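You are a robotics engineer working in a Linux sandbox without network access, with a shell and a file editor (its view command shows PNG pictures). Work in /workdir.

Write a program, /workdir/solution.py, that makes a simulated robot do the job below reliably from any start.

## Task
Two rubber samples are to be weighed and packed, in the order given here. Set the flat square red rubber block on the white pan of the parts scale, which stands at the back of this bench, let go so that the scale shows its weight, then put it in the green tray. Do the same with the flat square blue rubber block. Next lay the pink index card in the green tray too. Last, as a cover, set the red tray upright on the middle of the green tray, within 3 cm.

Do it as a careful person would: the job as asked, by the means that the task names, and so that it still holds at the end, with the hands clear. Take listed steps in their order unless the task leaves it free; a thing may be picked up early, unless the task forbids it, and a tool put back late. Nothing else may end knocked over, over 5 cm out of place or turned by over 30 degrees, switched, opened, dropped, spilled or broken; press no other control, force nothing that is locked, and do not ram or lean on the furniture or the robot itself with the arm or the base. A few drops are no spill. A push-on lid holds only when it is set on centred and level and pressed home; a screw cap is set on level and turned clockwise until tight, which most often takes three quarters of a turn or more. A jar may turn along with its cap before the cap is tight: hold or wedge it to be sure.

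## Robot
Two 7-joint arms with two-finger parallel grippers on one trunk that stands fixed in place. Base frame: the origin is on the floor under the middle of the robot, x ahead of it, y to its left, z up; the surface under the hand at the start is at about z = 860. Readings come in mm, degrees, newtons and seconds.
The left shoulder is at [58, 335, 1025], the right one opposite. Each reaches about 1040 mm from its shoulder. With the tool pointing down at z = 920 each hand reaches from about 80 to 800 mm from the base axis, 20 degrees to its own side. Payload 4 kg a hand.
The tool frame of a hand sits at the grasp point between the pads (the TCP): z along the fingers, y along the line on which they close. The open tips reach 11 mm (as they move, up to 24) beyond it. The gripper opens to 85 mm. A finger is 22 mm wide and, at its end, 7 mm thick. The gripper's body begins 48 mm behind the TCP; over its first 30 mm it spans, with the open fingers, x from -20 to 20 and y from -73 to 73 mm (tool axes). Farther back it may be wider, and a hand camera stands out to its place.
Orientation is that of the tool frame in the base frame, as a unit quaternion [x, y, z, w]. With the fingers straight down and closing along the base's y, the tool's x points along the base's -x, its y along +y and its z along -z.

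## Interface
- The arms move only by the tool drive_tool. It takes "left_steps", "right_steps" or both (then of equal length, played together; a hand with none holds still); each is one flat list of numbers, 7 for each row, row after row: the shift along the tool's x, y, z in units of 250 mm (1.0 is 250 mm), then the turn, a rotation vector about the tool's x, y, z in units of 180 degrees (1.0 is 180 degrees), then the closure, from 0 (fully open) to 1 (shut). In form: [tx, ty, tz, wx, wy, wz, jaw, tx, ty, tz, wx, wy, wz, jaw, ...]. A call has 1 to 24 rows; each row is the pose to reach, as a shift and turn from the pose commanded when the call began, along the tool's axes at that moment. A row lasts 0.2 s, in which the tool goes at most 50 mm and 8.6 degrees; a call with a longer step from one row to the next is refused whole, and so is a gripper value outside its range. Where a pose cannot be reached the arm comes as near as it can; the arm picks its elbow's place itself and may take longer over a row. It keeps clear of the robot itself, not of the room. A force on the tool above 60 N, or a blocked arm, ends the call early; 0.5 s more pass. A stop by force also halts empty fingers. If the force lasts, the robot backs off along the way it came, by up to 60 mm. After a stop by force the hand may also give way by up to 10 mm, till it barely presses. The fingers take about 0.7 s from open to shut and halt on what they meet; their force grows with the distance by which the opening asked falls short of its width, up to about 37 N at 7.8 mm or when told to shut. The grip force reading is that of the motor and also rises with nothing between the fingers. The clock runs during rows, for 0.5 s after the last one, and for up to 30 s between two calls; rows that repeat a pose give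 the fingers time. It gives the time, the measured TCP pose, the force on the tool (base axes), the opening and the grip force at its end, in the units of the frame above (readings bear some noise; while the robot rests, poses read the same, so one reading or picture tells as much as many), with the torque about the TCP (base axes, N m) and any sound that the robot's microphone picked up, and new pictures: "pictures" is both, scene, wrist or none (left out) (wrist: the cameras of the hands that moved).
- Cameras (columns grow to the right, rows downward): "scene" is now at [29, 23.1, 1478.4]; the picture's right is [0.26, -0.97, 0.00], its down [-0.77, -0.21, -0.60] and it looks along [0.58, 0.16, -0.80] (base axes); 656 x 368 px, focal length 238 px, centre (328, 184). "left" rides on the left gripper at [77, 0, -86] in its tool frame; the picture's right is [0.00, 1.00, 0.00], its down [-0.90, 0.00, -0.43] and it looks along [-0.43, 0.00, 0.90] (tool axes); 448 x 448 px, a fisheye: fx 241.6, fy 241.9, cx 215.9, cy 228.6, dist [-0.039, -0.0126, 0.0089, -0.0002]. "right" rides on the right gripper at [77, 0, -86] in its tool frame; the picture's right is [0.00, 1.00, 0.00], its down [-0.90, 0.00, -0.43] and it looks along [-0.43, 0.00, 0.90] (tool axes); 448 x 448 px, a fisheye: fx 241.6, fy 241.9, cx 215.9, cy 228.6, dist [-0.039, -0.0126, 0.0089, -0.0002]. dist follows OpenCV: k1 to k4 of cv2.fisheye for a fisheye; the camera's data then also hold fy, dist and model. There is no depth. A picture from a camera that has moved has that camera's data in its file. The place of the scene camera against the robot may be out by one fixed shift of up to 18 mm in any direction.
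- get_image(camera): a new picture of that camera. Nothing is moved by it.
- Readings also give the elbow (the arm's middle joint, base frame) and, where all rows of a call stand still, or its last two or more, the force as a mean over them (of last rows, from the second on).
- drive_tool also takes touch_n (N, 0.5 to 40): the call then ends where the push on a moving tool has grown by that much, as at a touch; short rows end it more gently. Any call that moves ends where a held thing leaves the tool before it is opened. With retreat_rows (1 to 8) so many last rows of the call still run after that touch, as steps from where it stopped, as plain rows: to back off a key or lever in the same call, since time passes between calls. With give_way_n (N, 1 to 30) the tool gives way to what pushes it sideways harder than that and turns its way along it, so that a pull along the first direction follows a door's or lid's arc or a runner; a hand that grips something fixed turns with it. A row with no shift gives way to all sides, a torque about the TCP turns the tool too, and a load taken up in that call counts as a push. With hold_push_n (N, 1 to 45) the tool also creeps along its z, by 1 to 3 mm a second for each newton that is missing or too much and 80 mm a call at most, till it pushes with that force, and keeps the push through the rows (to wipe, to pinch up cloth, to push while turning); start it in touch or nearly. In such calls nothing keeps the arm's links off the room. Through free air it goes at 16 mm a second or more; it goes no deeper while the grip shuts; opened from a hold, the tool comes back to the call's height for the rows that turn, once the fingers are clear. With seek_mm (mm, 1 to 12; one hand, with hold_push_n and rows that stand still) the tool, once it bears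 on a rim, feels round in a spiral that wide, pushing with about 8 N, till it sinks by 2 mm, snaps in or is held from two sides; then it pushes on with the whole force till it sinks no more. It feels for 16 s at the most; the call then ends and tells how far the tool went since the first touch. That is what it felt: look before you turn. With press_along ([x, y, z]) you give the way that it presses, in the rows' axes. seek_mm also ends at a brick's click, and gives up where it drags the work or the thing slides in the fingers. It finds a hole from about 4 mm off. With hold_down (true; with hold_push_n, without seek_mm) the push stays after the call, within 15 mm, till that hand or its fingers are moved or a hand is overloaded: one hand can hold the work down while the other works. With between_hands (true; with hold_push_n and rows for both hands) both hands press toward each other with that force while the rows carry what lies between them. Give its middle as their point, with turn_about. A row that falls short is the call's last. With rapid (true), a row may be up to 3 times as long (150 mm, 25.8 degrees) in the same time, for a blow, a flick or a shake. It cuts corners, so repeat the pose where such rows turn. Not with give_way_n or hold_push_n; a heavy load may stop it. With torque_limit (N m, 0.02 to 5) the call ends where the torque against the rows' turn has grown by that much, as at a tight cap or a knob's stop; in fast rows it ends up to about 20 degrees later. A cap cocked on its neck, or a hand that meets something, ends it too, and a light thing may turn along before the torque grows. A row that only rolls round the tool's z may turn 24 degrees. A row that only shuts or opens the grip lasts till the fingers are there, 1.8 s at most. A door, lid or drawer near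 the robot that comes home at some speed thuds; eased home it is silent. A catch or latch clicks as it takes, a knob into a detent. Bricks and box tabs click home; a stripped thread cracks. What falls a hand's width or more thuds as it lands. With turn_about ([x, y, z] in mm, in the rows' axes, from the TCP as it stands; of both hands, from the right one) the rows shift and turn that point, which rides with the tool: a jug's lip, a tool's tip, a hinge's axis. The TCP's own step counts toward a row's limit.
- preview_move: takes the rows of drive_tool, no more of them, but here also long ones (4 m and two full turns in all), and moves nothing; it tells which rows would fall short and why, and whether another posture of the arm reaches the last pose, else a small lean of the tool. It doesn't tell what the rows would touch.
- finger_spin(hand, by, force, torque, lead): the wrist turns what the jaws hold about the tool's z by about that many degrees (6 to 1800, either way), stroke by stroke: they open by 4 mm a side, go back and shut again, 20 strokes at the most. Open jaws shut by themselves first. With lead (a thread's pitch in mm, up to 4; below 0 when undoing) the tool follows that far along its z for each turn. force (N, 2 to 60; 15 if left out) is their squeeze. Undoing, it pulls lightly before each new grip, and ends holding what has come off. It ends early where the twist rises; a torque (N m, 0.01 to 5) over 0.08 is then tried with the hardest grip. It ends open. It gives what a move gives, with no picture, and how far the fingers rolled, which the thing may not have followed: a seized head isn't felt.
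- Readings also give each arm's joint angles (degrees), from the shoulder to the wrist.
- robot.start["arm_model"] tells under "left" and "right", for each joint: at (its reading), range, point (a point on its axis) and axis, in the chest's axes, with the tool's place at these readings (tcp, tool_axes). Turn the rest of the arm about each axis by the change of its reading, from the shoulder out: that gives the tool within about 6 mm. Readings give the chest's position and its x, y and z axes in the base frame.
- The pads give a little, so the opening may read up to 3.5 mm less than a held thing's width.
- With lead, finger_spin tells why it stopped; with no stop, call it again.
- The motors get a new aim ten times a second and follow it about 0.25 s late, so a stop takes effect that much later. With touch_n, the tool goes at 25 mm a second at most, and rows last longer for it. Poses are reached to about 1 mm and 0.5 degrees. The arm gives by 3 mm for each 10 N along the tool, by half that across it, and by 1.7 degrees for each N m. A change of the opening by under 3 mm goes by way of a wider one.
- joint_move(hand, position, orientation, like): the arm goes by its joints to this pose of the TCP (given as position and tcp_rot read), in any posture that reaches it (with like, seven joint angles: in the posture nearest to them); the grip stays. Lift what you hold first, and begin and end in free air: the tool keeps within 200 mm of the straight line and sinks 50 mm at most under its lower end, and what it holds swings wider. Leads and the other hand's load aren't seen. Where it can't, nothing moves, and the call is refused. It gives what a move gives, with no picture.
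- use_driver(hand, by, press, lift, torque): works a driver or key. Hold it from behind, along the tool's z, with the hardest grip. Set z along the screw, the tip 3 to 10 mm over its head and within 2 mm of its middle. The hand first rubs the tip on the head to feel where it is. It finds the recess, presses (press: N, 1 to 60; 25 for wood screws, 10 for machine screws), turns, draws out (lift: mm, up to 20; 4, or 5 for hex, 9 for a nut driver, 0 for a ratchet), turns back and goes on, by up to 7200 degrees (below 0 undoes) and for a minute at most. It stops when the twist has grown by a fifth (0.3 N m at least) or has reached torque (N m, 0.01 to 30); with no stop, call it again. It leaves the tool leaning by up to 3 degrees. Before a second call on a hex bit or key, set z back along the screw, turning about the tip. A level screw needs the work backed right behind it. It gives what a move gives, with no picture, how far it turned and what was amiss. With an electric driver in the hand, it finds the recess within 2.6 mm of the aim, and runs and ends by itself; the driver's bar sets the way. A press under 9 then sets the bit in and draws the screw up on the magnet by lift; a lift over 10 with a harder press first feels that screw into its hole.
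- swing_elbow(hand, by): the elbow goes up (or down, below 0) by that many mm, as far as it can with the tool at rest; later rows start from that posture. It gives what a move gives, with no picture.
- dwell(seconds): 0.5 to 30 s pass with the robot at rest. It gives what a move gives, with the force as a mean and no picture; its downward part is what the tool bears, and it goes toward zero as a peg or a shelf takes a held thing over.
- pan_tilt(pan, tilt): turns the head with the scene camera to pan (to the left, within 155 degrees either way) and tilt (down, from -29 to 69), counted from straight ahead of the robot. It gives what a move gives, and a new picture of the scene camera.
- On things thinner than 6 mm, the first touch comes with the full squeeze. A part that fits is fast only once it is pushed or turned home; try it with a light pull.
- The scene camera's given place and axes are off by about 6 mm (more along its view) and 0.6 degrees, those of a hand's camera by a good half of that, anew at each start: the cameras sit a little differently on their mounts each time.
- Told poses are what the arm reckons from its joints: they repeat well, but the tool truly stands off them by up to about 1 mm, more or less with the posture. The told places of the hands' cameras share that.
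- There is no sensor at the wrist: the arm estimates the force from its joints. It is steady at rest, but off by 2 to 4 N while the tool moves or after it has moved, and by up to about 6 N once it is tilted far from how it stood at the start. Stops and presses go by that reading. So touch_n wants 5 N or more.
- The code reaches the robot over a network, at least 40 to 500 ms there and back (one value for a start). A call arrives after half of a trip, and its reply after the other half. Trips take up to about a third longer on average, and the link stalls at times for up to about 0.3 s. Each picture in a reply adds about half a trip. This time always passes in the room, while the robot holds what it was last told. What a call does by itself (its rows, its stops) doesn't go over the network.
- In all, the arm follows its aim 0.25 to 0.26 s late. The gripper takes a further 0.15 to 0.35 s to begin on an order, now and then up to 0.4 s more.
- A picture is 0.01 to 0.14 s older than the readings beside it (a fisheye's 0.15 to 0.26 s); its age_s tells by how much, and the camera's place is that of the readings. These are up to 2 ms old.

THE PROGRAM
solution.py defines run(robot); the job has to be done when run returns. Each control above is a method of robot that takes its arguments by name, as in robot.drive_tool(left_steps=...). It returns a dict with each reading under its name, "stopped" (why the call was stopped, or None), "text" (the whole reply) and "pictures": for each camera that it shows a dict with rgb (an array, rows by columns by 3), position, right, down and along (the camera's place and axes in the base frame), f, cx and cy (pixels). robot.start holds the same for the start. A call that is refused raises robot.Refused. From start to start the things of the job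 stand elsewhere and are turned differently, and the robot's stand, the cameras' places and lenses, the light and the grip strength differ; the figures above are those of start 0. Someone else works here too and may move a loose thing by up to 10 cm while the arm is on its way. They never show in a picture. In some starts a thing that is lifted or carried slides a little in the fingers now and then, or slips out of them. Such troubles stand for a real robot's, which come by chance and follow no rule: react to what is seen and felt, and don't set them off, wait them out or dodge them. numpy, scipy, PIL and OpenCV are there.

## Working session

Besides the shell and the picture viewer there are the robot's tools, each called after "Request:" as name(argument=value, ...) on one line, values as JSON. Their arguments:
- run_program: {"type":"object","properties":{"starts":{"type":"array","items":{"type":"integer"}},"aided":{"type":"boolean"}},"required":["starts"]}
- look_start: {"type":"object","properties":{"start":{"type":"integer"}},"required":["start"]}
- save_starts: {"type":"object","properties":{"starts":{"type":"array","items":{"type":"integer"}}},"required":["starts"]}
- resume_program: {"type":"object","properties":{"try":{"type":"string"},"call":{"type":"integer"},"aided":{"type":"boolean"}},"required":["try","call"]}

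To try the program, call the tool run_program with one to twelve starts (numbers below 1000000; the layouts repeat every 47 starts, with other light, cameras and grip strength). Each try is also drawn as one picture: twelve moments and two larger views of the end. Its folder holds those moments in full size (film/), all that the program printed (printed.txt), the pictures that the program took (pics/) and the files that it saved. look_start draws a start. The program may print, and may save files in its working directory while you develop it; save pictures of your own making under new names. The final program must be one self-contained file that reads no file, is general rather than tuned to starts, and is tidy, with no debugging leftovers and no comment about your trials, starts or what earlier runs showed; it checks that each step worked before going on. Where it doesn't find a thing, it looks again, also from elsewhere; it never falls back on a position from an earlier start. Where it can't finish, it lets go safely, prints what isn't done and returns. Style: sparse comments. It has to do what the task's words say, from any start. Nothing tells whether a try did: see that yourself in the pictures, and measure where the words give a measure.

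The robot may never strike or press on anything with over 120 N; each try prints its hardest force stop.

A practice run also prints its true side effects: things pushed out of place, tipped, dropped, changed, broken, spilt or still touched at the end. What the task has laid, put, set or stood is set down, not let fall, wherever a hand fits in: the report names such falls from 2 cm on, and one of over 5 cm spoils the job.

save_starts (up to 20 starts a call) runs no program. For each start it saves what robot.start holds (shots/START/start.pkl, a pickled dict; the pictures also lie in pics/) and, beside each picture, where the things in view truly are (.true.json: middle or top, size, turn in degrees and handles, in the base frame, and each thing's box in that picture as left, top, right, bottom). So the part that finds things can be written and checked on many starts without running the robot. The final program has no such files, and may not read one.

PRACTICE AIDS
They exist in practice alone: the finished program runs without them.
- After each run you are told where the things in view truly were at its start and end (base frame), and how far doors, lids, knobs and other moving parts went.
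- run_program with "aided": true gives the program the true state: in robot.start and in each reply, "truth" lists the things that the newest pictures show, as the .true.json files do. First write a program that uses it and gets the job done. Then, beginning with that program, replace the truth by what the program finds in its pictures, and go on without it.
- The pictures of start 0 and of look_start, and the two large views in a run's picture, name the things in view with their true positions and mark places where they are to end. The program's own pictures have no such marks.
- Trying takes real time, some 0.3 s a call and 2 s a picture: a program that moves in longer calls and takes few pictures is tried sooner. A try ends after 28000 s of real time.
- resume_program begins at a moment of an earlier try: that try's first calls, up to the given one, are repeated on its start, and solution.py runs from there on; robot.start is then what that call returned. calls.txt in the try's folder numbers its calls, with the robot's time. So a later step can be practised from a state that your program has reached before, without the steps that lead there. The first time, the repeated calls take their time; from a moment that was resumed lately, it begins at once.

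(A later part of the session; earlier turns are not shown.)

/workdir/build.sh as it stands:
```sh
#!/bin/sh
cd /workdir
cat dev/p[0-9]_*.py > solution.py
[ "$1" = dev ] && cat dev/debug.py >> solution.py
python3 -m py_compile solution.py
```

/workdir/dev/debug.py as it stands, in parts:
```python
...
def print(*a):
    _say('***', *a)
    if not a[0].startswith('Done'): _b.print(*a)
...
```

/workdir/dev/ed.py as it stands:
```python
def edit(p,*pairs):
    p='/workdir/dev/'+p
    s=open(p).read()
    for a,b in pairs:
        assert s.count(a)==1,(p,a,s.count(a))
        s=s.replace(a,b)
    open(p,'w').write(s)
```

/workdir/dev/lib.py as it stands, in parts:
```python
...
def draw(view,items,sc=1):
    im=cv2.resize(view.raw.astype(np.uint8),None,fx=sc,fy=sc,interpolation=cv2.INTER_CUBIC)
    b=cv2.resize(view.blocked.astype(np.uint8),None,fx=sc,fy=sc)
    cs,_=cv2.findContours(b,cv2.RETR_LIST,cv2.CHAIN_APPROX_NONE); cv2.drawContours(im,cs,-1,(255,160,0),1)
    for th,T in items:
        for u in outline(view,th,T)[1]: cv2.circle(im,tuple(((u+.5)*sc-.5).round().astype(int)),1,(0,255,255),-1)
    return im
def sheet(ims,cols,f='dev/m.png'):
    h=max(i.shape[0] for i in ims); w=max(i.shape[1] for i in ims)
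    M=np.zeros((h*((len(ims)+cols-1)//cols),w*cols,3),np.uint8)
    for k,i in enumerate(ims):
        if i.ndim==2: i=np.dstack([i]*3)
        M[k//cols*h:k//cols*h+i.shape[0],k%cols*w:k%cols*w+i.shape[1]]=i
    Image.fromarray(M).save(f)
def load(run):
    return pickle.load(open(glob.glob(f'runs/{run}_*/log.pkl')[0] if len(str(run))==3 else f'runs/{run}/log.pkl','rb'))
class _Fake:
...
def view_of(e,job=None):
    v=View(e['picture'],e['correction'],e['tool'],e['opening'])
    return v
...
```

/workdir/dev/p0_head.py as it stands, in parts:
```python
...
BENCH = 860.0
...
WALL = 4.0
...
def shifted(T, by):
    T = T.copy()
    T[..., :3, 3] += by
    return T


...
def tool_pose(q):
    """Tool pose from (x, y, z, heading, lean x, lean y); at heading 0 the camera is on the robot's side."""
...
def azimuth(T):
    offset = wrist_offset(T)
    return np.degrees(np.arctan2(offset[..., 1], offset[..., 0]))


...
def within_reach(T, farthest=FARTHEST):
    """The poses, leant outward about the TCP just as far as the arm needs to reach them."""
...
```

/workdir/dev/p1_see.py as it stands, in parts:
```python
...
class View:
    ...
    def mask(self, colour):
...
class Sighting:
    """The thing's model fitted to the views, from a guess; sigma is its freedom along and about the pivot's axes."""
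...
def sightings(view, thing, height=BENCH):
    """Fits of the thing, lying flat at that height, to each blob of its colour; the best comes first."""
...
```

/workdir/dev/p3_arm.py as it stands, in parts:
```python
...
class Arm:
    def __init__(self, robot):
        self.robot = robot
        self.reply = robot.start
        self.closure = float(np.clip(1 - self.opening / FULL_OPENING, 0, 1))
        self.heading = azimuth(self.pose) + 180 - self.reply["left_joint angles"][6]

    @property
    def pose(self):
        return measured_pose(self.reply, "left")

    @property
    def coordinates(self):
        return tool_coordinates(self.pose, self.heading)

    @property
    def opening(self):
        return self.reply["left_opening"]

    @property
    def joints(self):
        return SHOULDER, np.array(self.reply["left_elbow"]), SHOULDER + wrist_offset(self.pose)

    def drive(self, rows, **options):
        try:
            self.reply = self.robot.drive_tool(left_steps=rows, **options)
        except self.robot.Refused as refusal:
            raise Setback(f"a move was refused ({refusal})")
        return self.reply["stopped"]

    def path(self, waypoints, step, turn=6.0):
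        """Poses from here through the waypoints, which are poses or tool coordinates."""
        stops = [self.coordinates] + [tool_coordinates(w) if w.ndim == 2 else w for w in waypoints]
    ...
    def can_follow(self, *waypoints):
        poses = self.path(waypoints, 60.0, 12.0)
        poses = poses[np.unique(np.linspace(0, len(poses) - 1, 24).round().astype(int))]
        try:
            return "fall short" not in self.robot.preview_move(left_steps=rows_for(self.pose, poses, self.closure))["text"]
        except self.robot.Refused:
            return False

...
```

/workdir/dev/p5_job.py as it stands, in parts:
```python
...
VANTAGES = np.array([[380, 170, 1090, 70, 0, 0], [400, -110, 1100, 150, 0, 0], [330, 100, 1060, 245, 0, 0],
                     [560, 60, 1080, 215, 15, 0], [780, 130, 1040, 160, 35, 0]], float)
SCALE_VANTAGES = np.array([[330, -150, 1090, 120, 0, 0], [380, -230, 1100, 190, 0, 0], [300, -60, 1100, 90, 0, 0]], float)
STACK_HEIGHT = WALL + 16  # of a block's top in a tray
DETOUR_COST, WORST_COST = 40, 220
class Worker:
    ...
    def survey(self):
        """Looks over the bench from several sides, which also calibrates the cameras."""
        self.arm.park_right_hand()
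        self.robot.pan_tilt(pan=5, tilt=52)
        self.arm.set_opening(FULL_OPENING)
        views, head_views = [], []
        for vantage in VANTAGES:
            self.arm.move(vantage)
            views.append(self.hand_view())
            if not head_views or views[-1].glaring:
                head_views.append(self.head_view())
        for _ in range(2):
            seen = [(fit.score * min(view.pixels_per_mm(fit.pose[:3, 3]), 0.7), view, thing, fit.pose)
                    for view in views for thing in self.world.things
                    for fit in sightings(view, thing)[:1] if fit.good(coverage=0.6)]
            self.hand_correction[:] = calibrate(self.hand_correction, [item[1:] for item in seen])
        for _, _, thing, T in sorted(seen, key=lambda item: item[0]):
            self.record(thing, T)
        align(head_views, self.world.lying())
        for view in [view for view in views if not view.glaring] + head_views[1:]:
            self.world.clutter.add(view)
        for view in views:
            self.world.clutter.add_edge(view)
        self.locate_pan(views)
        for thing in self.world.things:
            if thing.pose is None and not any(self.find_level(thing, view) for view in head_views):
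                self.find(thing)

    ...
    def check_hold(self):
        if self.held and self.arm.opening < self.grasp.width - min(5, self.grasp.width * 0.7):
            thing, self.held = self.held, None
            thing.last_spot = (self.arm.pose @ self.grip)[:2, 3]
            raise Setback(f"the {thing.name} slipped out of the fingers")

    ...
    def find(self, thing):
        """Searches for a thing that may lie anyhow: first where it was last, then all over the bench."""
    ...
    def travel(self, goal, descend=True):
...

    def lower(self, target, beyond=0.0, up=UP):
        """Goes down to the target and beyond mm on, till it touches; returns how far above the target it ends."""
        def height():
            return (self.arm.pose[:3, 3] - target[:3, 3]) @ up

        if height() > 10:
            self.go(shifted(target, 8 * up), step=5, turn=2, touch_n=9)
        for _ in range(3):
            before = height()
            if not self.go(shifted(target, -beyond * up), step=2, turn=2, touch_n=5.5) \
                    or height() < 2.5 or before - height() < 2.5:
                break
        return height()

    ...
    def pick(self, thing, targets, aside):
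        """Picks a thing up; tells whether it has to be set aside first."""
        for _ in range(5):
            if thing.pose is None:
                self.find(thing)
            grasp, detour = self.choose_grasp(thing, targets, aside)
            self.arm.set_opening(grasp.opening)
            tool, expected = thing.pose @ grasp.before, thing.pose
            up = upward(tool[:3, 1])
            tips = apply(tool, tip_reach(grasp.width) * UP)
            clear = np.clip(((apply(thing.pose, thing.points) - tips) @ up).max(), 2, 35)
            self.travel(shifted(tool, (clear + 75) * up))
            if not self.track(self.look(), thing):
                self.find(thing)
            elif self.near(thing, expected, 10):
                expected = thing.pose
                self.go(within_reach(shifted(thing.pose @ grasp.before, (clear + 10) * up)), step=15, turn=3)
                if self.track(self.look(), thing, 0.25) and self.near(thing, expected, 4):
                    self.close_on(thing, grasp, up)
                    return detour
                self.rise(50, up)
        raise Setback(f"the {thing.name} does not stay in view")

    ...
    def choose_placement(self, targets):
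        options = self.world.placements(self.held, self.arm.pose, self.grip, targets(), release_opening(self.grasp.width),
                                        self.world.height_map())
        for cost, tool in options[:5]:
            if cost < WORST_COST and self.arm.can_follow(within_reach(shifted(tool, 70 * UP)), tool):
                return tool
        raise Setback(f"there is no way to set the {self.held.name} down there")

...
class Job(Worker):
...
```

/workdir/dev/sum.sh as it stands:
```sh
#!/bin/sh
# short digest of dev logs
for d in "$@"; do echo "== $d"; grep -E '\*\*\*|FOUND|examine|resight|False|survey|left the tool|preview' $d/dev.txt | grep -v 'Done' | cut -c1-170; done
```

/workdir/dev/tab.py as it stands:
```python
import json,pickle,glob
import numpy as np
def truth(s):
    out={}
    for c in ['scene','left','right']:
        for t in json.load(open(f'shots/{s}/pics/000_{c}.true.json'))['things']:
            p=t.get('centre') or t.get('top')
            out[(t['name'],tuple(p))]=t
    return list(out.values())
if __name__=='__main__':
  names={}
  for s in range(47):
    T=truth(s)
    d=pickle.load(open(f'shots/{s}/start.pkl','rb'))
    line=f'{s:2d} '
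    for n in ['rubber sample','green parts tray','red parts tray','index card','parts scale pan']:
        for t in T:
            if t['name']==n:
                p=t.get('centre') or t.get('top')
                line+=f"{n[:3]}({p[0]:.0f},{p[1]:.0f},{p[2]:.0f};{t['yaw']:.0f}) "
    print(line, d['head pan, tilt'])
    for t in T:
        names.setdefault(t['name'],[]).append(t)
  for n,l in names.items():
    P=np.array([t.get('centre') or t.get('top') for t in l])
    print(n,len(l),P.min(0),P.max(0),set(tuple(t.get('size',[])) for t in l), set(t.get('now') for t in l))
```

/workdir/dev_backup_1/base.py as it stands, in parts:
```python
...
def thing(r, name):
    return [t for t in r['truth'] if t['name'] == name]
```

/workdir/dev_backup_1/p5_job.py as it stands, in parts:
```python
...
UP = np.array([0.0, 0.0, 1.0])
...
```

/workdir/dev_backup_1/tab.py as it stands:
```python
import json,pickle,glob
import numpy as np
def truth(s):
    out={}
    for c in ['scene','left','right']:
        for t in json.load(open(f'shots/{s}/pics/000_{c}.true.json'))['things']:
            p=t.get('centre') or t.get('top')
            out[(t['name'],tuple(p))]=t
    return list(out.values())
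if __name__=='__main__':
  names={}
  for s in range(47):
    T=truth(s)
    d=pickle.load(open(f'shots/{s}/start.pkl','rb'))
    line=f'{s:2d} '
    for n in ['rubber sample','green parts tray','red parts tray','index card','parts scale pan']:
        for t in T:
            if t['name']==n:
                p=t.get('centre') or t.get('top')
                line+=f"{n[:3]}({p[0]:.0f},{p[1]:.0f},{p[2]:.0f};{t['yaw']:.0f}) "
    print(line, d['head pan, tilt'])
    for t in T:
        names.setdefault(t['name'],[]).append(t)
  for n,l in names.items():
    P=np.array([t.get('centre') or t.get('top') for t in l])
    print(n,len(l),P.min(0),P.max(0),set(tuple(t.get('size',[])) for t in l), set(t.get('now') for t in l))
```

```bash
cd /workdir && grep -h "lower ends" runs/016_start12[05]/dev.txt runs/012_start41/dev.txt | sed 's/.*\] \[/[/' | awk -F'[][, ]+' '{ if ($2>60||$2<-40||$4>70||$4<-70||$6>70||$6<-70) print }'
python3 - <<'E'
exec(open('dev/ed.py').read())
edit('p3_arm.py',
('''    def drive(self, rows''','''    @property
    def wound_up(self):
        angles = self.reply["left_joint angles"]
        return abs(angles[0] + azimuth(self.pose)) > 85 or abs(angles[2]) > 110 or abs(angles[4]) > 120

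    def swing_to(self, goal):
        """Goes by the joints to tool coordinates in free air, and arrives with the elbow up and the shoulder unwound."""
        T = tool_pose(goal)
        like = [-azimuth(T), 10, 0, 90, 0, 80, azimuth(T) + 180 - goal[3]]
        try:
            self.reply = self.robot.joint_move(hand="left", position=goal[:3].tolist(), like=[float(a) for a in like],
                                               orientation=Rotation.from_matrix(T[:3, :3]).as_quat().tolist())
        except self.robot.Refused:
            return False
        self.heading = goal[3]
        return True

    def drive(self, rows'''))
edit('p5_job.py',
('''        views, head_views = [], []
        for vantage in VANTAGES:
''','''        if not self.arm.swing_to(VANTAGES[0]):
            self.unwind()
        views, head_views = [], []
        for vantage in VANTAGES:
'''),
('''    def lower(self, target''','''    def unwind(self):
        """Restores the arm's usual posture, well above the bench."""
        with contextlib.suppress(Setback):
            self.travel(HOME)
        if self.arm.pose[2, 3] > BENCH + 150:
            self.arm.swing_to(HOME)
        self.check_hold()

    def lower(self, target'''),
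('''STACK_HEIGHT = WALL''','''HOME = np.array([390, 190, 1070, 155, 0, 0], float)
STACK_HEIGHT = WALL'''),
('''            if thing.pose is None:
                self.find(thing)
            grasp, detour =''','''            if self.arm.wound_up:
                self.unwind()
            if thing.pose is None:
                self.find(thing)
            grasp, detour ='''),
('''        for cost, tool in options[:5]:
            if cost < WORST_COST and self.arm.can_follow(within_reach(shifted(tool, 70 * UP)), tool):
                return tool
''','''        for _ in range(2):
            for cost, tool in options[:5]:
                if cost < WORST_COST and self.arm.can_follow(within_reach(shifted(tool, 70 * UP)), tool):
                    return tool
            if not self.arm.wound_up or self.grasp.flush:
                break
            self.unwind()
'''))
E
./build.sh dev
```

```text
[60.9, 59.7, 20.1, 32.6, -14.0, 80.1, -19.8]
```

Request:
run_program(starts=[130,8,136,101,140], aided=true)

```text
start 130: the program ran to its end; ended at 357 s after 202 calls; force stops 0; side effects: none; picture: runs/018_start130/film.png
truly, at the start (base frame, mm): rubber sample middle [967.0, 144.0, 868.0], turned -135.0 degrees; parts scale pan top [485.0, -255.0, 898.0], turned 180.0 degrees; green parts tray middle [620.0, 164.0, 877.0], turned 15.0 degrees; rubber sample middle [437.0, 166.0, 868.0], turned -156.0 degrees; index card middle [257.0, 260.0, 861.0], turned -143.0 degrees; red parts tray middle [541.0, -85.0, 877.0], turned -177.0 degrees; parts scale power switch middle [358.0, -188.0, 927.0], turned to 44.0 degrees (shut 0.0, open 44.0); parts scale tare button middle [305.0, -189.0, 917.0], slid to -0.0 (shut 0.0, open 3.0); parts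 scale load cell middle [485.0, -255.0, 895.0], slid to 0.0 (shut -1.0, open 4.0); parts scale hold button middle [252.0, -189.0, 917.0], slid to -0.0 (shut 0.0, open 3.0); servo tester pulse dial middle [693.0, -186.0, 921.0], turned to 0.0 degrees (shut 0.0, open 100.0); rubber stamp middle [240.0, 100.0, 899.0], turned 180.0 degrees; nose cone middle [240.0, 26.0, 897.0], turned 177.0 degrees; servo tester power switch middle [773.0, -180.0, 920.0], turned to -0.0 degrees (shut 0.0, open 44.0); servo tester middle [770.0, -230.0, 920.0], turned 180.0 degrees; servo middle [760.0, 16.0, 878.0], turned 175.0 degrees
truly, at the end (base frame, mm): parts scale pan top [485.0, -255.0, 898.0], turned 180.0 degrees; green parts tray middle [620.0, 163.0, 877.0], turned 15.0 degrees; red parts tray middle [621.0, 164.0, 912.0], turned -165.0 degrees; parts scale plug middle [285.0, -496.0, 960.0], turned 180.0 degrees; servo middle [760.0, 16.0, 878.0], turned 175.0 degrees; parts scale cord middle [295.0, -414.0, 874.0]; servo middle [840.0, 16.0, 878.0], turned -173.0 degrees; servo middle [920.0, 16.0, 878.0], turned -178.0 degrees; rubber stamp middle [240.0, 100.0, 899.0], turned 180.0 degrees; servo tester pulse dial middle [693.0, -186.0, 921.0], turned to 0.0 degrees (shut 0.0, open 100.0)
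truly, parts that move: parts scale power switch turns from 0 (shut) to 44 (open) degrees: 44 at the start, 44 to 44 on the way, 44 at the end; parts scale tare button slides from 0 (shut) to 3 (open) mm: -0 at the start, -0 to -0 on the way, -0 at the end; parts scale load cell slides from -1 (shut) to 4 (open) mm: 0 at the start, 0 to 0.3 on the way, -0 at the end; parts scale hold button slides from 0 (shut) to 3 (open) mm: -0 at the start, -0 to -0 on the way, -0 at the end; servo tester pulse dial turns from 0 (shut) to 100 (open) degrees: 0 at the start, 0 to 0 on the way, 0 at the end; servo tester power switch turns from 0 (shut) to 44 (open) degrees: -0 at the start, -0 to -0 on the way, -0 at the end; hardness tester zero button slides from 0 (shut) to 3 (open) mm: -0 at the start, -0 to -0 on the way, -0 at the end; hardness tester ram slides from 0 (shut) to 46 (open) mm: 0 at the start, 0 to 0 on the way, 0 at the end

start 8: the program ran to its end; ended at 375 s after 222 calls; force stops 0; side effects: none; picture: runs/018_start8/film.png
truly, at the start (base frame, mm): rubber sample middle [956.0, 288.0, 868.0], turned 61.0 degrees; parts scale pan top [485.0, -255.0, 898.0], turned 180.0 degrees; green parts tray middle [594.0, 249.0, 877.0], turned -78.0 degrees; rubber sample middle [453.0, 137.0, 868.0], turned -177.0 degrees; index card middle [368.0, 158.0, 861.0], turned 80.0 degrees; red parts tray middle [566.0, -24.0, 877.0], turned -136.0 degrees; parts scale power switch middle [358.0, -188.0, 927.0], turned to 44.0 degrees (shut 0.0, open 44.0); parts scale tare button middle [305.0, -189.0, 917.0], slid to -0.0 (shut 0.0, open 3.0); parts scale hold button middle [252.0, -189.0, 917.0], slid to -0.0 (shut 0.0, open 3.0);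 nose cone middle [240.0, 22.0, 897.0], turned 177.0 degrees; parts scale load cell middle [485.0, -255.0, 895.0], slid to 0.0 (shut -1.0, open 4.0); rubber stamp middle [240.0, 100.0, 899.0], turned 180.0 degrees; servo tester pulse dial middle [693.0, -186.0, 921.0], turned to 0.0 degrees (shut 0.0, open 100.0); parts scale cord middle [295.0, -414.0, 874.0]
truly, at the end (base frame, mm): parts scale pan top [485.0, -255.0, 898.0], turned 180.0 degrees; green parts tray middle [594.0, 249.0, 877.0], turned -78.0 degrees; red parts tray middle [596.0, 249.0, 912.0], turned -78.0 degrees; parts scale plug middle [285.0, -496.0, 960.0], turned 180.0 degrees; parts scale cord middle [295.0, -414.0, 874.0]; servo middle [760.0, 12.0, 878.0], turned 175.0 degrees; preparation bench spare motor drawer middle [480.0, 135.0, 693.0], slid to 0.0 (shut 0.0, open 328.0); rubber stamp middle [240.0, 100.0, 899.0], turned 180.0 degrees
truly, parts that move: parts scale power switch turns from 0 (shut) to 44 (open) degrees: 44 at the start, 44 to 44 on the way, 44 at the end; parts scale tare button slides from 0 (shut) to 3 (open) mm: -0 at the start, -0 to -0 on the way, -0 at the end; parts scale hold button slides from 0 (shut) to 3 (open) mm: -0 at the start, -0 to -0 on the way, -0 at the end; parts scale load cell slides from -1 (shut) to 4 (open) mm: 0 at the start, 0 to 0.3 on the way, -0 at the end; servo tester pulse dial turns from 0 (shut) to 100 (open) degrees: 0 at the start, 0 to 0 on the way, 0 at the end; servo tester power switch turns from 0 (shut) to 44 (open) degrees: -0 at the start, -0 to -0 on the way, -0 at the end; hardness tester zero button slides from 0 (shut) to 3 (open) mm: -0 at the start, -0 to -0 on the way, -0 at the end; hardness tester ram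 slides from 0 (shut) to 46 (open) mm: 0 at the start, 0 to 0 on the way, 0 at the end
Setback: the index card does not stay in view.

start 136: the program ran to its end; ended at 400 s after 183 calls; force stops 0; side effects: none; picture: runs/018_start136/film.png
truly, at the start (base frame, mm): rubber sample middle [945.0, 51.0, 868.0], turned -86.0 degrees; parts scale pan top [535.0, -305.0, 898.0], turned 180.0 degrees; green parts tray middle [700.0, 80.0, 877.0], turned 101.0 degrees; rubber sample middle [290.0, 181.0, 868.0], turned 11.0 degrees; index card middle [492.0, 164.0, 861.0], turned 69.0 degrees; red parts tray middle [516.0, -61.0, 877.0], turned -110.0 degrees; parts scale power switch middle [408.0, -238.0, 927.0], turned to 44.0 degrees (shut 0.0, open 44.0); parts scale tare button middle [355.0, -239.0, 917.0], slid to -0.0 (shut 0.0, open 3.0); parts scale hold button middle [302.0, -239.0, 917.0], slid to -0.0 (shut 0.0, open 3.0); nose cone middle [290.0, -138.0, 897.0], turned 177.0 degrees; parts scale load cell middle [535.0, -305.0, 895.0], slid to 0.0 (shut -1.0, open 4.0); rubber stamp middle [290.0, 50.0, 899.0], turned 180.0 degrees; parts scale cord middle [345.0, -464.0, 874.0]; servo tester pulse dial middle [743.0, -236.0, 921.0], turned to 0.0 degrees (shut 0.0, open 100.0); parts scale plug middle [335.0, -546.0, 960.0], turned 180.0 degrees; servo tester middle [820.0, -280.0, 920.0], turned 180.0 degrees
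truly, at the end (base frame, mm): parts scale pan top [535.0, -305.0, 898.0], turned 180.0 degrees; green parts tray middle [702.0, 80.0, 877.0], turned 101.0 degrees; red parts tray middle [702.0, 80.0, 912.0], turned -79.0 degrees; parts scale plug middle [335.0, -546.0, 960.0], turned 180.0 degrees; servo middle [810.0, -148.0, 878.0], turned 175.0 degrees; parts scale cord middle [345.0, -464.0, 874.0]; servo tester pulse dial middle [743.0, -236.0, 921.0], turned to 0.0 degrees (shut 0.0, open 100.0); servo middle [890.0, -148.0, 878.0], turned -173.0 degrees; rubber stamp middle [290.0, 50.0, 899.0], turned 180.0 degrees; parts scale power switch middle [408.0, -238.0, 927.0], turned to 44.0 degrees (shut 0.0, open 44.0); parts scale load cell middle [535.0, -305.0, 895.0], slid to -0.0 (shut -1.0, open 4.0); servo tester middle [820.0, -280.0, 920.0], turned 180.0 degrees; servo middle [970.0, -148.0, 878.0], turned -178.0 degrees; parts scale hold button middle [302.0, -239.0, 917.0], slid to -0.0 (shut 0.0, open 3.0); parts scale tare button middle [355.0, -239.0, 917.0], slid to -0.0 (shut 0.0, open 3.0)
truly, parts that move: parts scale power switch turns from 0 (shut) to 44 (open) degrees: 44 at the start, 44 to 44 on the way, 44 at the end; parts scale tare button slides from 0 (shut) to 3 (open) mm: -0 at the start, -0 to -0 on the way, -0 at the end; parts scale hold button slides from 0 (shut) to 3 (open) mm: -0 at the start, -0 to -0 on the way, -0 at the end; parts scale load cell slides from -1 (shut) to 4 (open) mm: 0 at the start, 0 to 0.2 on the way, -0 at the end; servo tester pulse dial turns from 0 (shut) to 100 (open) degrees: 0 at the start, 0 to 0 on the way, 0 at the end; servo tester power switch turns from 0 (shut) to 44 (open) degrees: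 -0 at the start, -0 to -0 on the way, -0 at the end; hardness tester zero button slides from 0 (shut) to 3 (open) mm: -0 at the start, -0 to -0 on the way, -0 at the end; hardness tester ram slides from 0 (shut) to 46 (open) mm: 0 at the start, 0 to 0 on the way, 0 at the end

start 101: the program ran to its end; ended at 326 s after 180 calls; force stops 0; side effects: none; picture: runs/018_start101/film.png
truly, at the start (base frame, mm): rubber sample middle [853.0, 91.0, 868.0], turned 78.0 degrees; parts scale pan top [485.0, -255.0, 898.0], turned 180.0 degrees; green parts tray middle [576.0, 77.0, 877.0], turned 24.0 degrees; rubber sample middle [210.0, 237.0, 868.0], turned -120.0 degrees; index card middle [520.0, 265.0, 861.0], turned 63.0 degrees; red parts tray middle [331.0, -54.0, 877.0], turned 178.0 degrees; parts scale power switch middle [358.0, -188.0, 927.0], turned to 44.0 degrees (shut 0.0, open 44.0); parts scale tare button middle [305.0, -189.0, 917.0], slid to -0.0 (shut 0.0, open 3.0); parts scale load cell middle [485.0, -255.0, 895.0], slid to 0.0 (shut -1.0, open 4.0); parts scale hold button middle [252.0, -189.0, 917.0], slid to -0.0 (shut 0.0, open 3.0); servo tester pulse dial middle [693.0, -186.0, 921.0], turned to 0.0 degrees (shut 0.0, open 100.0); rubber stamp middle [240.0, 100.0, 899.0], turned 180.0 degrees; nose cone middle [199.0, -40.0, 897.0], turned 177.0 degrees; servo middle [719.0, -50.0, 878.0], turned 175.0 degrees; servo tester power switch middle [773.0, -180.0, 920.0], turned to -0.0 degrees (shut 0.0, open 44.0); servo tester middle [770.0, -230.0, 920.0], turned 180.0 degrees
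truly, at the end (base frame, mm): parts scale pan top [485.0, -255.0, 898.0], turned 180.0 degrees; green parts tray middle [576.0, 77.0, 877.0], turned 24.0 degrees; red parts tray middle [577.0, 77.0, 912.0], turned -156.0 degrees; parts scale plug middle [285.0, -496.0, 960.0], turned 180.0 degrees; servo middle [719.0, -50.0, 878.0], turned 175.0 degrees; parts scale cord middle [295.0, -414.0, 874.0]; servo middle [799.0, -50.0, 878.0], turned -173.0 degrees; rubber stamp middle [240.0, 100.0, 899.0], turned 180.0 degrees; servo tester pulse dial middle [693.0, -186.0, 921.0], turned to 0.0 degrees (shut 0.0, open 100.0); parts scale power switch middle [358.0, -188.0, 927.0], turned to 44.0 degrees (shut 0.0, open 44.0); servo tester power switch middle [773.0, -180.0, 920.0], turned to -0.0 degrees (shut 0.0, open 44.0); servo middle [879.0, -50.0, 878.0], turned -178.0 degrees; parts scale load cell middle [485.0, -255.0, 895.0], slid to -0.0 (shut -1.0, open 4.0); parts scale tare button middle [305.0, -189.0, 917.0], slid to -0.0 (shut 0.0, open 3.0); nose cone middle [199.0, -40.0, 897.0], turned 177.0 degrees
truly, parts that move: parts scale power switch turns from 0 (shut) to 44 (open) degrees: 44 at the start, 44 to 44 on the way, 44 at the end; parts scale tare button slides from 0 (shut) to 3 (open) mm: -0 at the start, -0 to -0 on the way, -0 at the end; parts scale load cell slides from -1 (shut) to 4 (open) mm: 0 at the start, 0 to 0.3 on the way, -0 at the end; parts scale hold button slides from 0 (shut) to 3 (open) mm: -0 at the start, -0 to -0 on the way, -0 at the end; servo tester pulse dial turns from 0 (shut) to 100 (open) degrees: 0 at the start, 0 to 0 on the way, 0 at the end; servo tester power switch turns from 0 (shut) to 44 (open) degrees: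 -0 at the start, -0 to -0 on the way, -0 at the end; hardness tester zero button slides from 0 (shut) to 3 (open) mm: -0 at the start, -0 to -0 on the way, -0 at the end; hardness tester ram slides from 0 (shut) to 46 (open) mm: 0 at the start, 0 to 0 on the way, 0 at the end

start 140: the program ran to its end; ended at 377 s after 183 calls; force stops 0; side effects: none; picture: runs/018_start140/film.png
truly, at the start (base frame, mm): rubber sample middle [646.0, 113.0, 868.0], turned -39.0 degrees; parts scale pan top [535.0, -205.0, 898.0], turned 180.0 degrees; green parts tray middle [724.0, 285.0, 877.0], turned 7.0 degrees; rubber sample middle [303.0, 281.0, 868.0], turned -144.0 degrees; index card middle [444.0, 283.0, 861.0], turned -86.0 degrees; red parts tray middle [505.0, 103.0, 877.0], turned 149.0 degrees; parts scale power switch middle [408.0, -138.0, 927.0], turned to 44.0 degrees (shut 0.0, open 44.0); parts scale tare button middle [355.0, -139.0, 917.0], slid to -0.0 (shut 0.0, open 3.0); parts scale hold button middle [302.0, -139.0, 917.0], slid to -0.0 (shut 0.0, open 3.0); nose cone middle [339.0, 10.0, 897.0], turned 177.0 degrees; rubber stamp middle [290.0, 150.0, 899.0], turned 180.0 degrees; parts scale load cell middle [535.0, -205.0, 895.0], slid to 0.0 (shut -1.0, open 4.0); parts scale cord middle [345.0, -364.0, 874.0]; parts scale plug middle [335.0, -446.0, 960.0], turned 180.0 degrees
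truly, at the end (base frame, mm): parts scale pan top [535.0, -205.0, 898.0], turned 180.0 degrees; green parts tray middle [724.0, 286.0, 877.0], turned 7.0 degrees; red parts tray middle [725.0, 286.0, 912.0], turned -173.0 degrees; parts scale plug middle [335.0, -446.0, 960.0], turned 180.0 degrees; parts scale cord middle [345.0, -364.0, 874.0]; servo middle [859.0, 0.0, 878.0], turned 175.0 degrees
truly, parts that move: parts scale power switch turns from 0 (shut) to 44 (open) degrees: 44 at the start, 44 to 44 on the way, 44 at the end; parts scale tare button slides from 0 (shut) to 3 (open) mm: -0 at the start, -0 to -0 on the way, -0 at the end; parts scale hold button slides from 0 (shut) to 3 (open) mm: -0 at the start, -0 to -0 on the way, -0 at the end; parts scale load cell slides from -1 (shut) to 4 (open) mm: 0 at the start, 0 to 0.2 on the way, -0 at the end; servo tester pulse dial turns from 0 (shut) to 100 (open) degrees: 0 at the start, 0 to 0 on the way, 0 at the end; servo tester power switch turns from 0 (shut) to 44 (open) degrees: -0 at the start, -0 to -0 on the way, -0 at the end; servo tester pointer turns from -50 (shut) to 50 (open) degrees: 0 at the start, 0 to 0 on the way, 0 at the end; hardness tester zero button slides from 0 (shut) to 3 (open) mm: -0 at the start, -0 to -0 on the way, -0 at the end
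```

```bash
cd /workdir; dev/sum.sh runs/018_start130 runs/018_start136 runs/018_start101 runs/018_start140; grep -A300 "Done: put the blue" runs/018_start8/dev.txt | grep -v "ranked\|route" | cut -c1-150 | head -44; head -5 runs/018_start8/joints.txt
```

```text
== runs/018_start130
  32.3 #16 survey cpu 4.1 [ 1.68 -0.07 -0.37  0.16 -0.16  0.27] [-15.8  16.8   7.    0.   -0.4   0. ] pan (484.8,-259.1,898.0 y-0.6 t0.0) edge 317.0
 134.6 #72 track blue block False (436.0,166.3,860.0 y24.4 t0.0) err [ 63.  -29.7   0. ] yaw 0.4 truetilt 0
 141.2 #77 track blue block False (436.0,166.3,860.0 y24.4 t0.0) err [ 63.  -29.7   0. ] yaw 0.4 truetilt 0
 160.8 #86 examine blue block [374. 195.] score 0.72 (371.7,196.9,859.7 y-66.0 t1.1)
 160.8 #86 FOUND blue block (372.5,196.3,860.0 y-65.5 t0.0) up 1.00 err [-0.5  0.3  0. ] yaw 0.5 truetilt 0
== runs/018_start136
  37.1 #16 survey cpu 4.2 [-0.46  1.47  7.53  0.07  0.16  0.06] [  8.   10.1 -13.4  -0.7   1.1   0.3] pan (535.7,-307.9,898.0 y-0.1 t0.0) edge 265.0
== runs/018_start101
  33.7 #16 survey cpu 4.7 [-2.81 -3.36 -2.69 -0.21  0.17  0.3 ] [ 5.  -4.3 -1.9  0.1  0.7 -0.4] pan (486.1,-258.1,898.0 y0.2 t0.0) edge 315.0
== runs/018_start140
  44.6 #16 survey cpu 3.7 [-1.45  1.26 -2.08  0.28  0.16 -0.01] [ -5.7   3.1 -19.   -0.5   0.2  -0.2] pan (536.2,-208.0,898.0 y-0.5 t0.0) edge 367.0
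 209.9 #115 *** Done: put the blue block in the green tray
 209.9 #116 grasp index card (369.1,158.5,874.6 y-100.4 t0.0) open 85.0 detour flush cost 0.0 cpu 0.3
 217.3 #119 track index card True (369.0,159.4,860.0 y79.6 t0.0) err [1.  1.4 0. ] yaw -0.4 truetilt 0
 220.5 #121 track index card True (369.0,159.7,860.0 y79.5 t0.0) err [1.  1.7 0. ] yaw -0.5 truetilt 0
 223.4 #124    stop stopped in row 9 (left hand): the force on the tool changed by as much as was asked; the commanded pose now li [369.4, 160.1, 870.
 225.8 #124 lower ends -4.1 [-1.4, 0.3, 1.0] [8.0, 23.3, -26.8, 118.0, 15.4, 42.1, 56.1]
 227.7 #126 placement (370.5,286.6,874.4 y-90.2 t0.0) thing (370.0,287.0,860.0 y90.0 t0.0) cpu 0.1
 238.3 #132 track index card True (371.9,286.1,860.0 y90.2 t0.0) err [0.9 1.1 0. ] yaw 0.2 truetilt 0
 238.3 #133 grasp index card (371.7,339.1,868.6 y-89.8 t0.0) open 85.0   cost 13.8 cpu 0.3
 243.3 #136 track index card True (371.8,285.7,860.0 y90.2 t0.0) err [0.8 0.7 0. ] yaw 0.2 truetilt 0
 246.5 #138 track index card False (371.8,285.7,860.0 y90.2 t0.0) err [0.8 0.7 0. ] yaw 0.2 truetilt 0
 248.6 #140 grasp index card (371.6,338.7,868.6 y-89.8 t0.0) open 85.0   cost 13.8 cpu 0.2
 252.9 #143 track index card True (371.9,285.4,860.0 y90.2 t0.0) err [0.9 0.4 0. ] yaw 0.2 truetilt 0
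 256.1 #145 track index card False (371.9,285.4,860.0 y90.2 t0.0) err [0.9 0.4 0. ] yaw 0.2 truetilt 0
 258.3 #147 grasp index card (371.7,338.4,868.6 y-89.8 t0.0) open 85.0   cost 13.8 cpu 0.2
 262.6 #150 track index card True (371.8,285.7,860.0 y90.2 t0.0) err [0.8 0.7 0. ] yaw 0.2 truetilt 0
 265.8 #152 track index card False (371.8,285.7,860.0 y90.2 t0.0) err [0.8 0.7 0. ] yaw 0.2 truetilt 0
 267.9 #154 grasp index card (371.6,338.7,868.6 y-89.8 t0.0) open 85.0   cost 13.8 cpu 0.2
 272.1 #157 track index card True (371.8,285.5,860.0 y90.1 t0.0) err [0.8 0.5 0. ] yaw 0.1 truetilt 0
 275.3 #159 track index card False (371.8,285.5,860.0 y90.1 t0.0) err [0.8 0.5 0. ] yaw 0.1 truetilt 0
 277.4 #161 grasp index card (371.7,338.5,868.6 y-89.9 t0.0) open 85.0   cost 13.8 cpu 0.2
 281.7 #164 track index card True (372.0,285.6,860.0 y89.9 t0.0) err [1.  0.6 0. ] yaw -0.1 truetilt 0
 284.9 #166 track index card False (372.0,285.6,860.0 y89.9 t0.0) err [1.  0.6 0. ] yaw -0.1 truetilt 0
 287.0 #167 *** Setback: the index card does not stay in view.
 288.9 #169 grasp index card (372.1,338.6,868.6 y-90.1 t0.0) open 85.0   cost 13.8 cpu 0.2
 293.4 #172 track index card True (371.8,285.4,860.0 y90.1 t0.0) err [0.8 0.4 0. ] yaw 0.1 truetilt 0
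 296.6 #174 track index card False (371.8,285.4,860.0 y90.1 t0.0) err [0.8 0.4 0. ] yaw 0.1 truetilt 0
 298.8 #176 grasp index card (371.7,338.4,868.6 y-89.9 t0.0) open 85.0   cost 13.8 cpu 0.2
 303.1 #179 track index card True (371.8,285.5,860.0 y90.0 t0.0) err [0.8 0.5 0. ] yaw -0.0 truetilt 0
 306.2 #181 track index card True (371.6,285.5,860.0 y90.3 t0.0) err [0.6 0.5 0. ] yaw 0.3 truetilt 0
 311.3 #184 lower ends 0.1 [0.1, 0.0, 0.3] [-17.2, 17.9, -19.0, 125.5, 9.4, 37.9, 80.8]
 315.5 #187 hold index card (372.0,286.9,891.9 y90.1 t0.4) err [1.  1.9 2.9] yaw 0.1 truetilt 0 open 75.8
 315.5 #188 placement (583.5,300.1,886.9 y-77.4 t0.4) thing (594.8,250.1,880.0 y102.0 t0.0) cpu 0.0
 320.8 #190 hold index card (596.4,250.9,906.7 y102.6 t3.1) err [0.4 1.8 2.7] yaw -0.4 truetilt 4 open 75.8
 320.8 #190 track green tray True (595.1,249.9,860.0 y102.1 t0.0) err [1.1 0.9 0.5] yaw 0.1 truetilt 0
 320.8 #191 placement (583.3,300.3,887.1 y-77.9 t2.7) thing (595.1,249.9,880.0 y102.1 t0.0) cpu 0.0
 324.8 #194    stop stopped in row 6 (left hand): the force on the tool changed by as much as was asked; the commanded pose now li [583.3, 299.9, 889.
 326.7 #194 lower ends 2.5 [-0.4, 0.9, 1.1] [-10.0, 38.5, -19.3, 84.0, 10.6, 58.6, 67.2]
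 333.4 #198 track green tray True (595.2,250.0,860.0 y102.0 t0.0) err [1.2 1.  0.5] yaw -0.0 truetilt 0
 333.4 #198 track index card True (595.6,248.0,880.0 y102.1 t0.0) err [1.6 0.  0. ] yaw 0.1 truetilt 0
 333.4 #198 *** Done: lay the index card in the green tray
 333.4 #199 grasp red tray (619.5,27.5,895.0 y-45.9 t0.0) open 30   cost 1.0 cpu 0.3
 341.2 #202 track red tray True (566.8,-23.5,860.0 y44.1 t0.0) err [0.8 0.5 0.5] yaw 0.1 truetilt 0
 344.4 #204 track red tray True (565.6,-22.9,860.0 y44.3 t0.0) err [-0.4  1.1  0.5] yaw 0.3 truetilt 0
1 drive_tool [397.6, 230.7, 1170.8] [130.2, -16.7, 93.4, 79.7, 16.9, 98.8, 146.1] [143.0, 410.1, 1430.1]
2 drive_tool [397.7, 230.6, 1170.8] [130.3, -16.7, 93.4, 79.6, 16.9, 98.8, 146.0] [143.0, 410.1, 1430.1]
4 drive_tool [397.7, 230.6, 1170.8] [130.3, -16.7, 93.4, 79.6, 16.9, 98.8, 146.0] [143.0, 410.1, 1430.1]
5 joint_move [380.2, 170.4, 1089.7] [30.1, 6.2, 4.1, 91.8, -0.2, 81.9, 84.1] [102.1, 311.9, 1443.2]
6 drive_tool [379.5, 169.3, 1089.9] [29.8, 6.3, 4.3, 91.7, -0.9, 82.1, 84.6] [103.1, 312.0, 1442.9]
```

```bash
cd /workdir && python3 - <<'E'
exec(open('dev/lib.py').read())
j=Job(_Fake()); ims=[]
for r,ns,th in ('018_start8',(136,138,145,181),j.card),('018_start130',(72,77),j.blue_block):
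  for x in load(r):
    if x['n'] not in ns: continue
    v=view_of(x); f=Sighting([v], th, x['poses'][th.name], spans=(12,6,3,2)); print(x['n'],v.white,f.support,f.coverage,f.uncertainty)
    im=draw(v,[(th,f.pose)],1)
    cs,_=cv2.findContours(v.mask(th.colour),cv2.RETR_LIST,cv2.CHAIN_APPROX_NONE); cv2.drawContours(im,cs,-1,(0,200,0),1); ims.append(im)
    if th is j.blue_block: print([(s.pose[:2,3],s.support,s.coverage,s.uncertainty) for s in sightings(v,th)])
sheet(ims,3)
E
grep -B6 -A8 "blue block False" runs/018_start130/dev.txt | cut -c1-140 | head -30
```

```text
136 [188. 182. 169.] 1.0 1.0 0.14686606735654634
138 [194. 188. 175.] 0.7 0.7 0.16088754609057254
145 [186. 181. 168.] 0.6625 0.6625 0.14597195265752425
181 [184. 179. 166.] 0.7875 0.7875 0.16887264169622937
72 [172. 165. 160.] 0.0 0.0 60.0
[(array([371.31, 196.67]), np.float64(1.0), np.float64(0.4017857142857143), np.float64(0.45605825382570686))]
77 [178. 172. 167.] 0.0 0.0 60.0
[(array([371.81, 196.31]), np.float64(1.0), np.float64(0.6444444444444445), np.float64(0.3558278963715902))]
 122.2 #65 track green tray True (618.3,163.6,860.0 y15.1 t0.0) err [-1.7 -0.4  0.5] yaw 0.1 truetilt 0
 122.2 #65 track red block True (649.6,172.3,864.0 y104.6 t0.0) err [-1.4  0.3  0. ] yaw -0.4 truetilt 0
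 122.2 #65 *** Done: put the red block in the green tray
 122.2 #65    ranked 6 [np.float64(0.5), np.float64(0.7), np.float64(3.7)]
 122.2 #66 grasp blue block (435.1,168.3,886.5 y-65.6 t10.0) open 66   cost 0.0 cpu 0.7
 131.4 #70 track blue block True (436.0,166.3,860.0 y24.4 t0.0) err [-1.   0.3  0. ] yaw 0.4 truetilt 0
 134.6 #72 track blue block False (436.0,166.3,860.0 y24.4 t0.0) err [ 63.  -29.7   0. ] yaw 0.4 truetilt 0
 136.7 #73    ranked 6 [np.float64(0.5), np.float64(0.7), np.float64(3.7)]
 136.7 #74 grasp blue block (435.1,168.4,886.5 y-65.6 t10.0) open 66   cost 0.0 cpu 0.6
 141.2 #77 track blue block False (436.0,166.3,860.0 y24.4 t0.0) err [ 63.  -29.7   0. ] yaw 0.4 truetilt 0
 160.8 #86 examine blue block [374. 195.] score 0.72 (371.7,196.9,859.7 y-66.0 t1.1)
 160.8 #86 FOUND blue block (372.5,196.3,860.0 y-65.5 t0.0) up 1.00 err [-0.5  0.3  0. ] yaw 0.5 truetilt 0
 160.8 #86    ranked 6 [np.float64(0.5), np.float64(0.7), np.float64(3.7)]
 160.8 #87 grasp blue block (371.5,198.4,886.5 y-65.5 t10.0) open 66   cost 0.0 cpu 0.6
 172.8 #91 track blue block True (372.3,196.5,860.0 y-65.5 t0.0) err [-0.7  0.5  0. ] yaw 0.5 truetilt 0
 175.9 #93 track blue block True (372.1,197.0,860.0 y-65.4 t0.0) err [-0.9  1.   0. ] yaw 0.6 truetilt 0
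 181.1 #96 lower ends 0.3 [0.7, -0.1, -1.5] [4.1, 14.4, -13.7, 126.3, -7.3, 33.2, 54.2]
 185.8 #99 hold blue block (371.7,198.4,887.9 y-65.5 t1.2) err [-2.2  2.3 -2.1] yaw -0.5 truetilt 0 open 44.0
```

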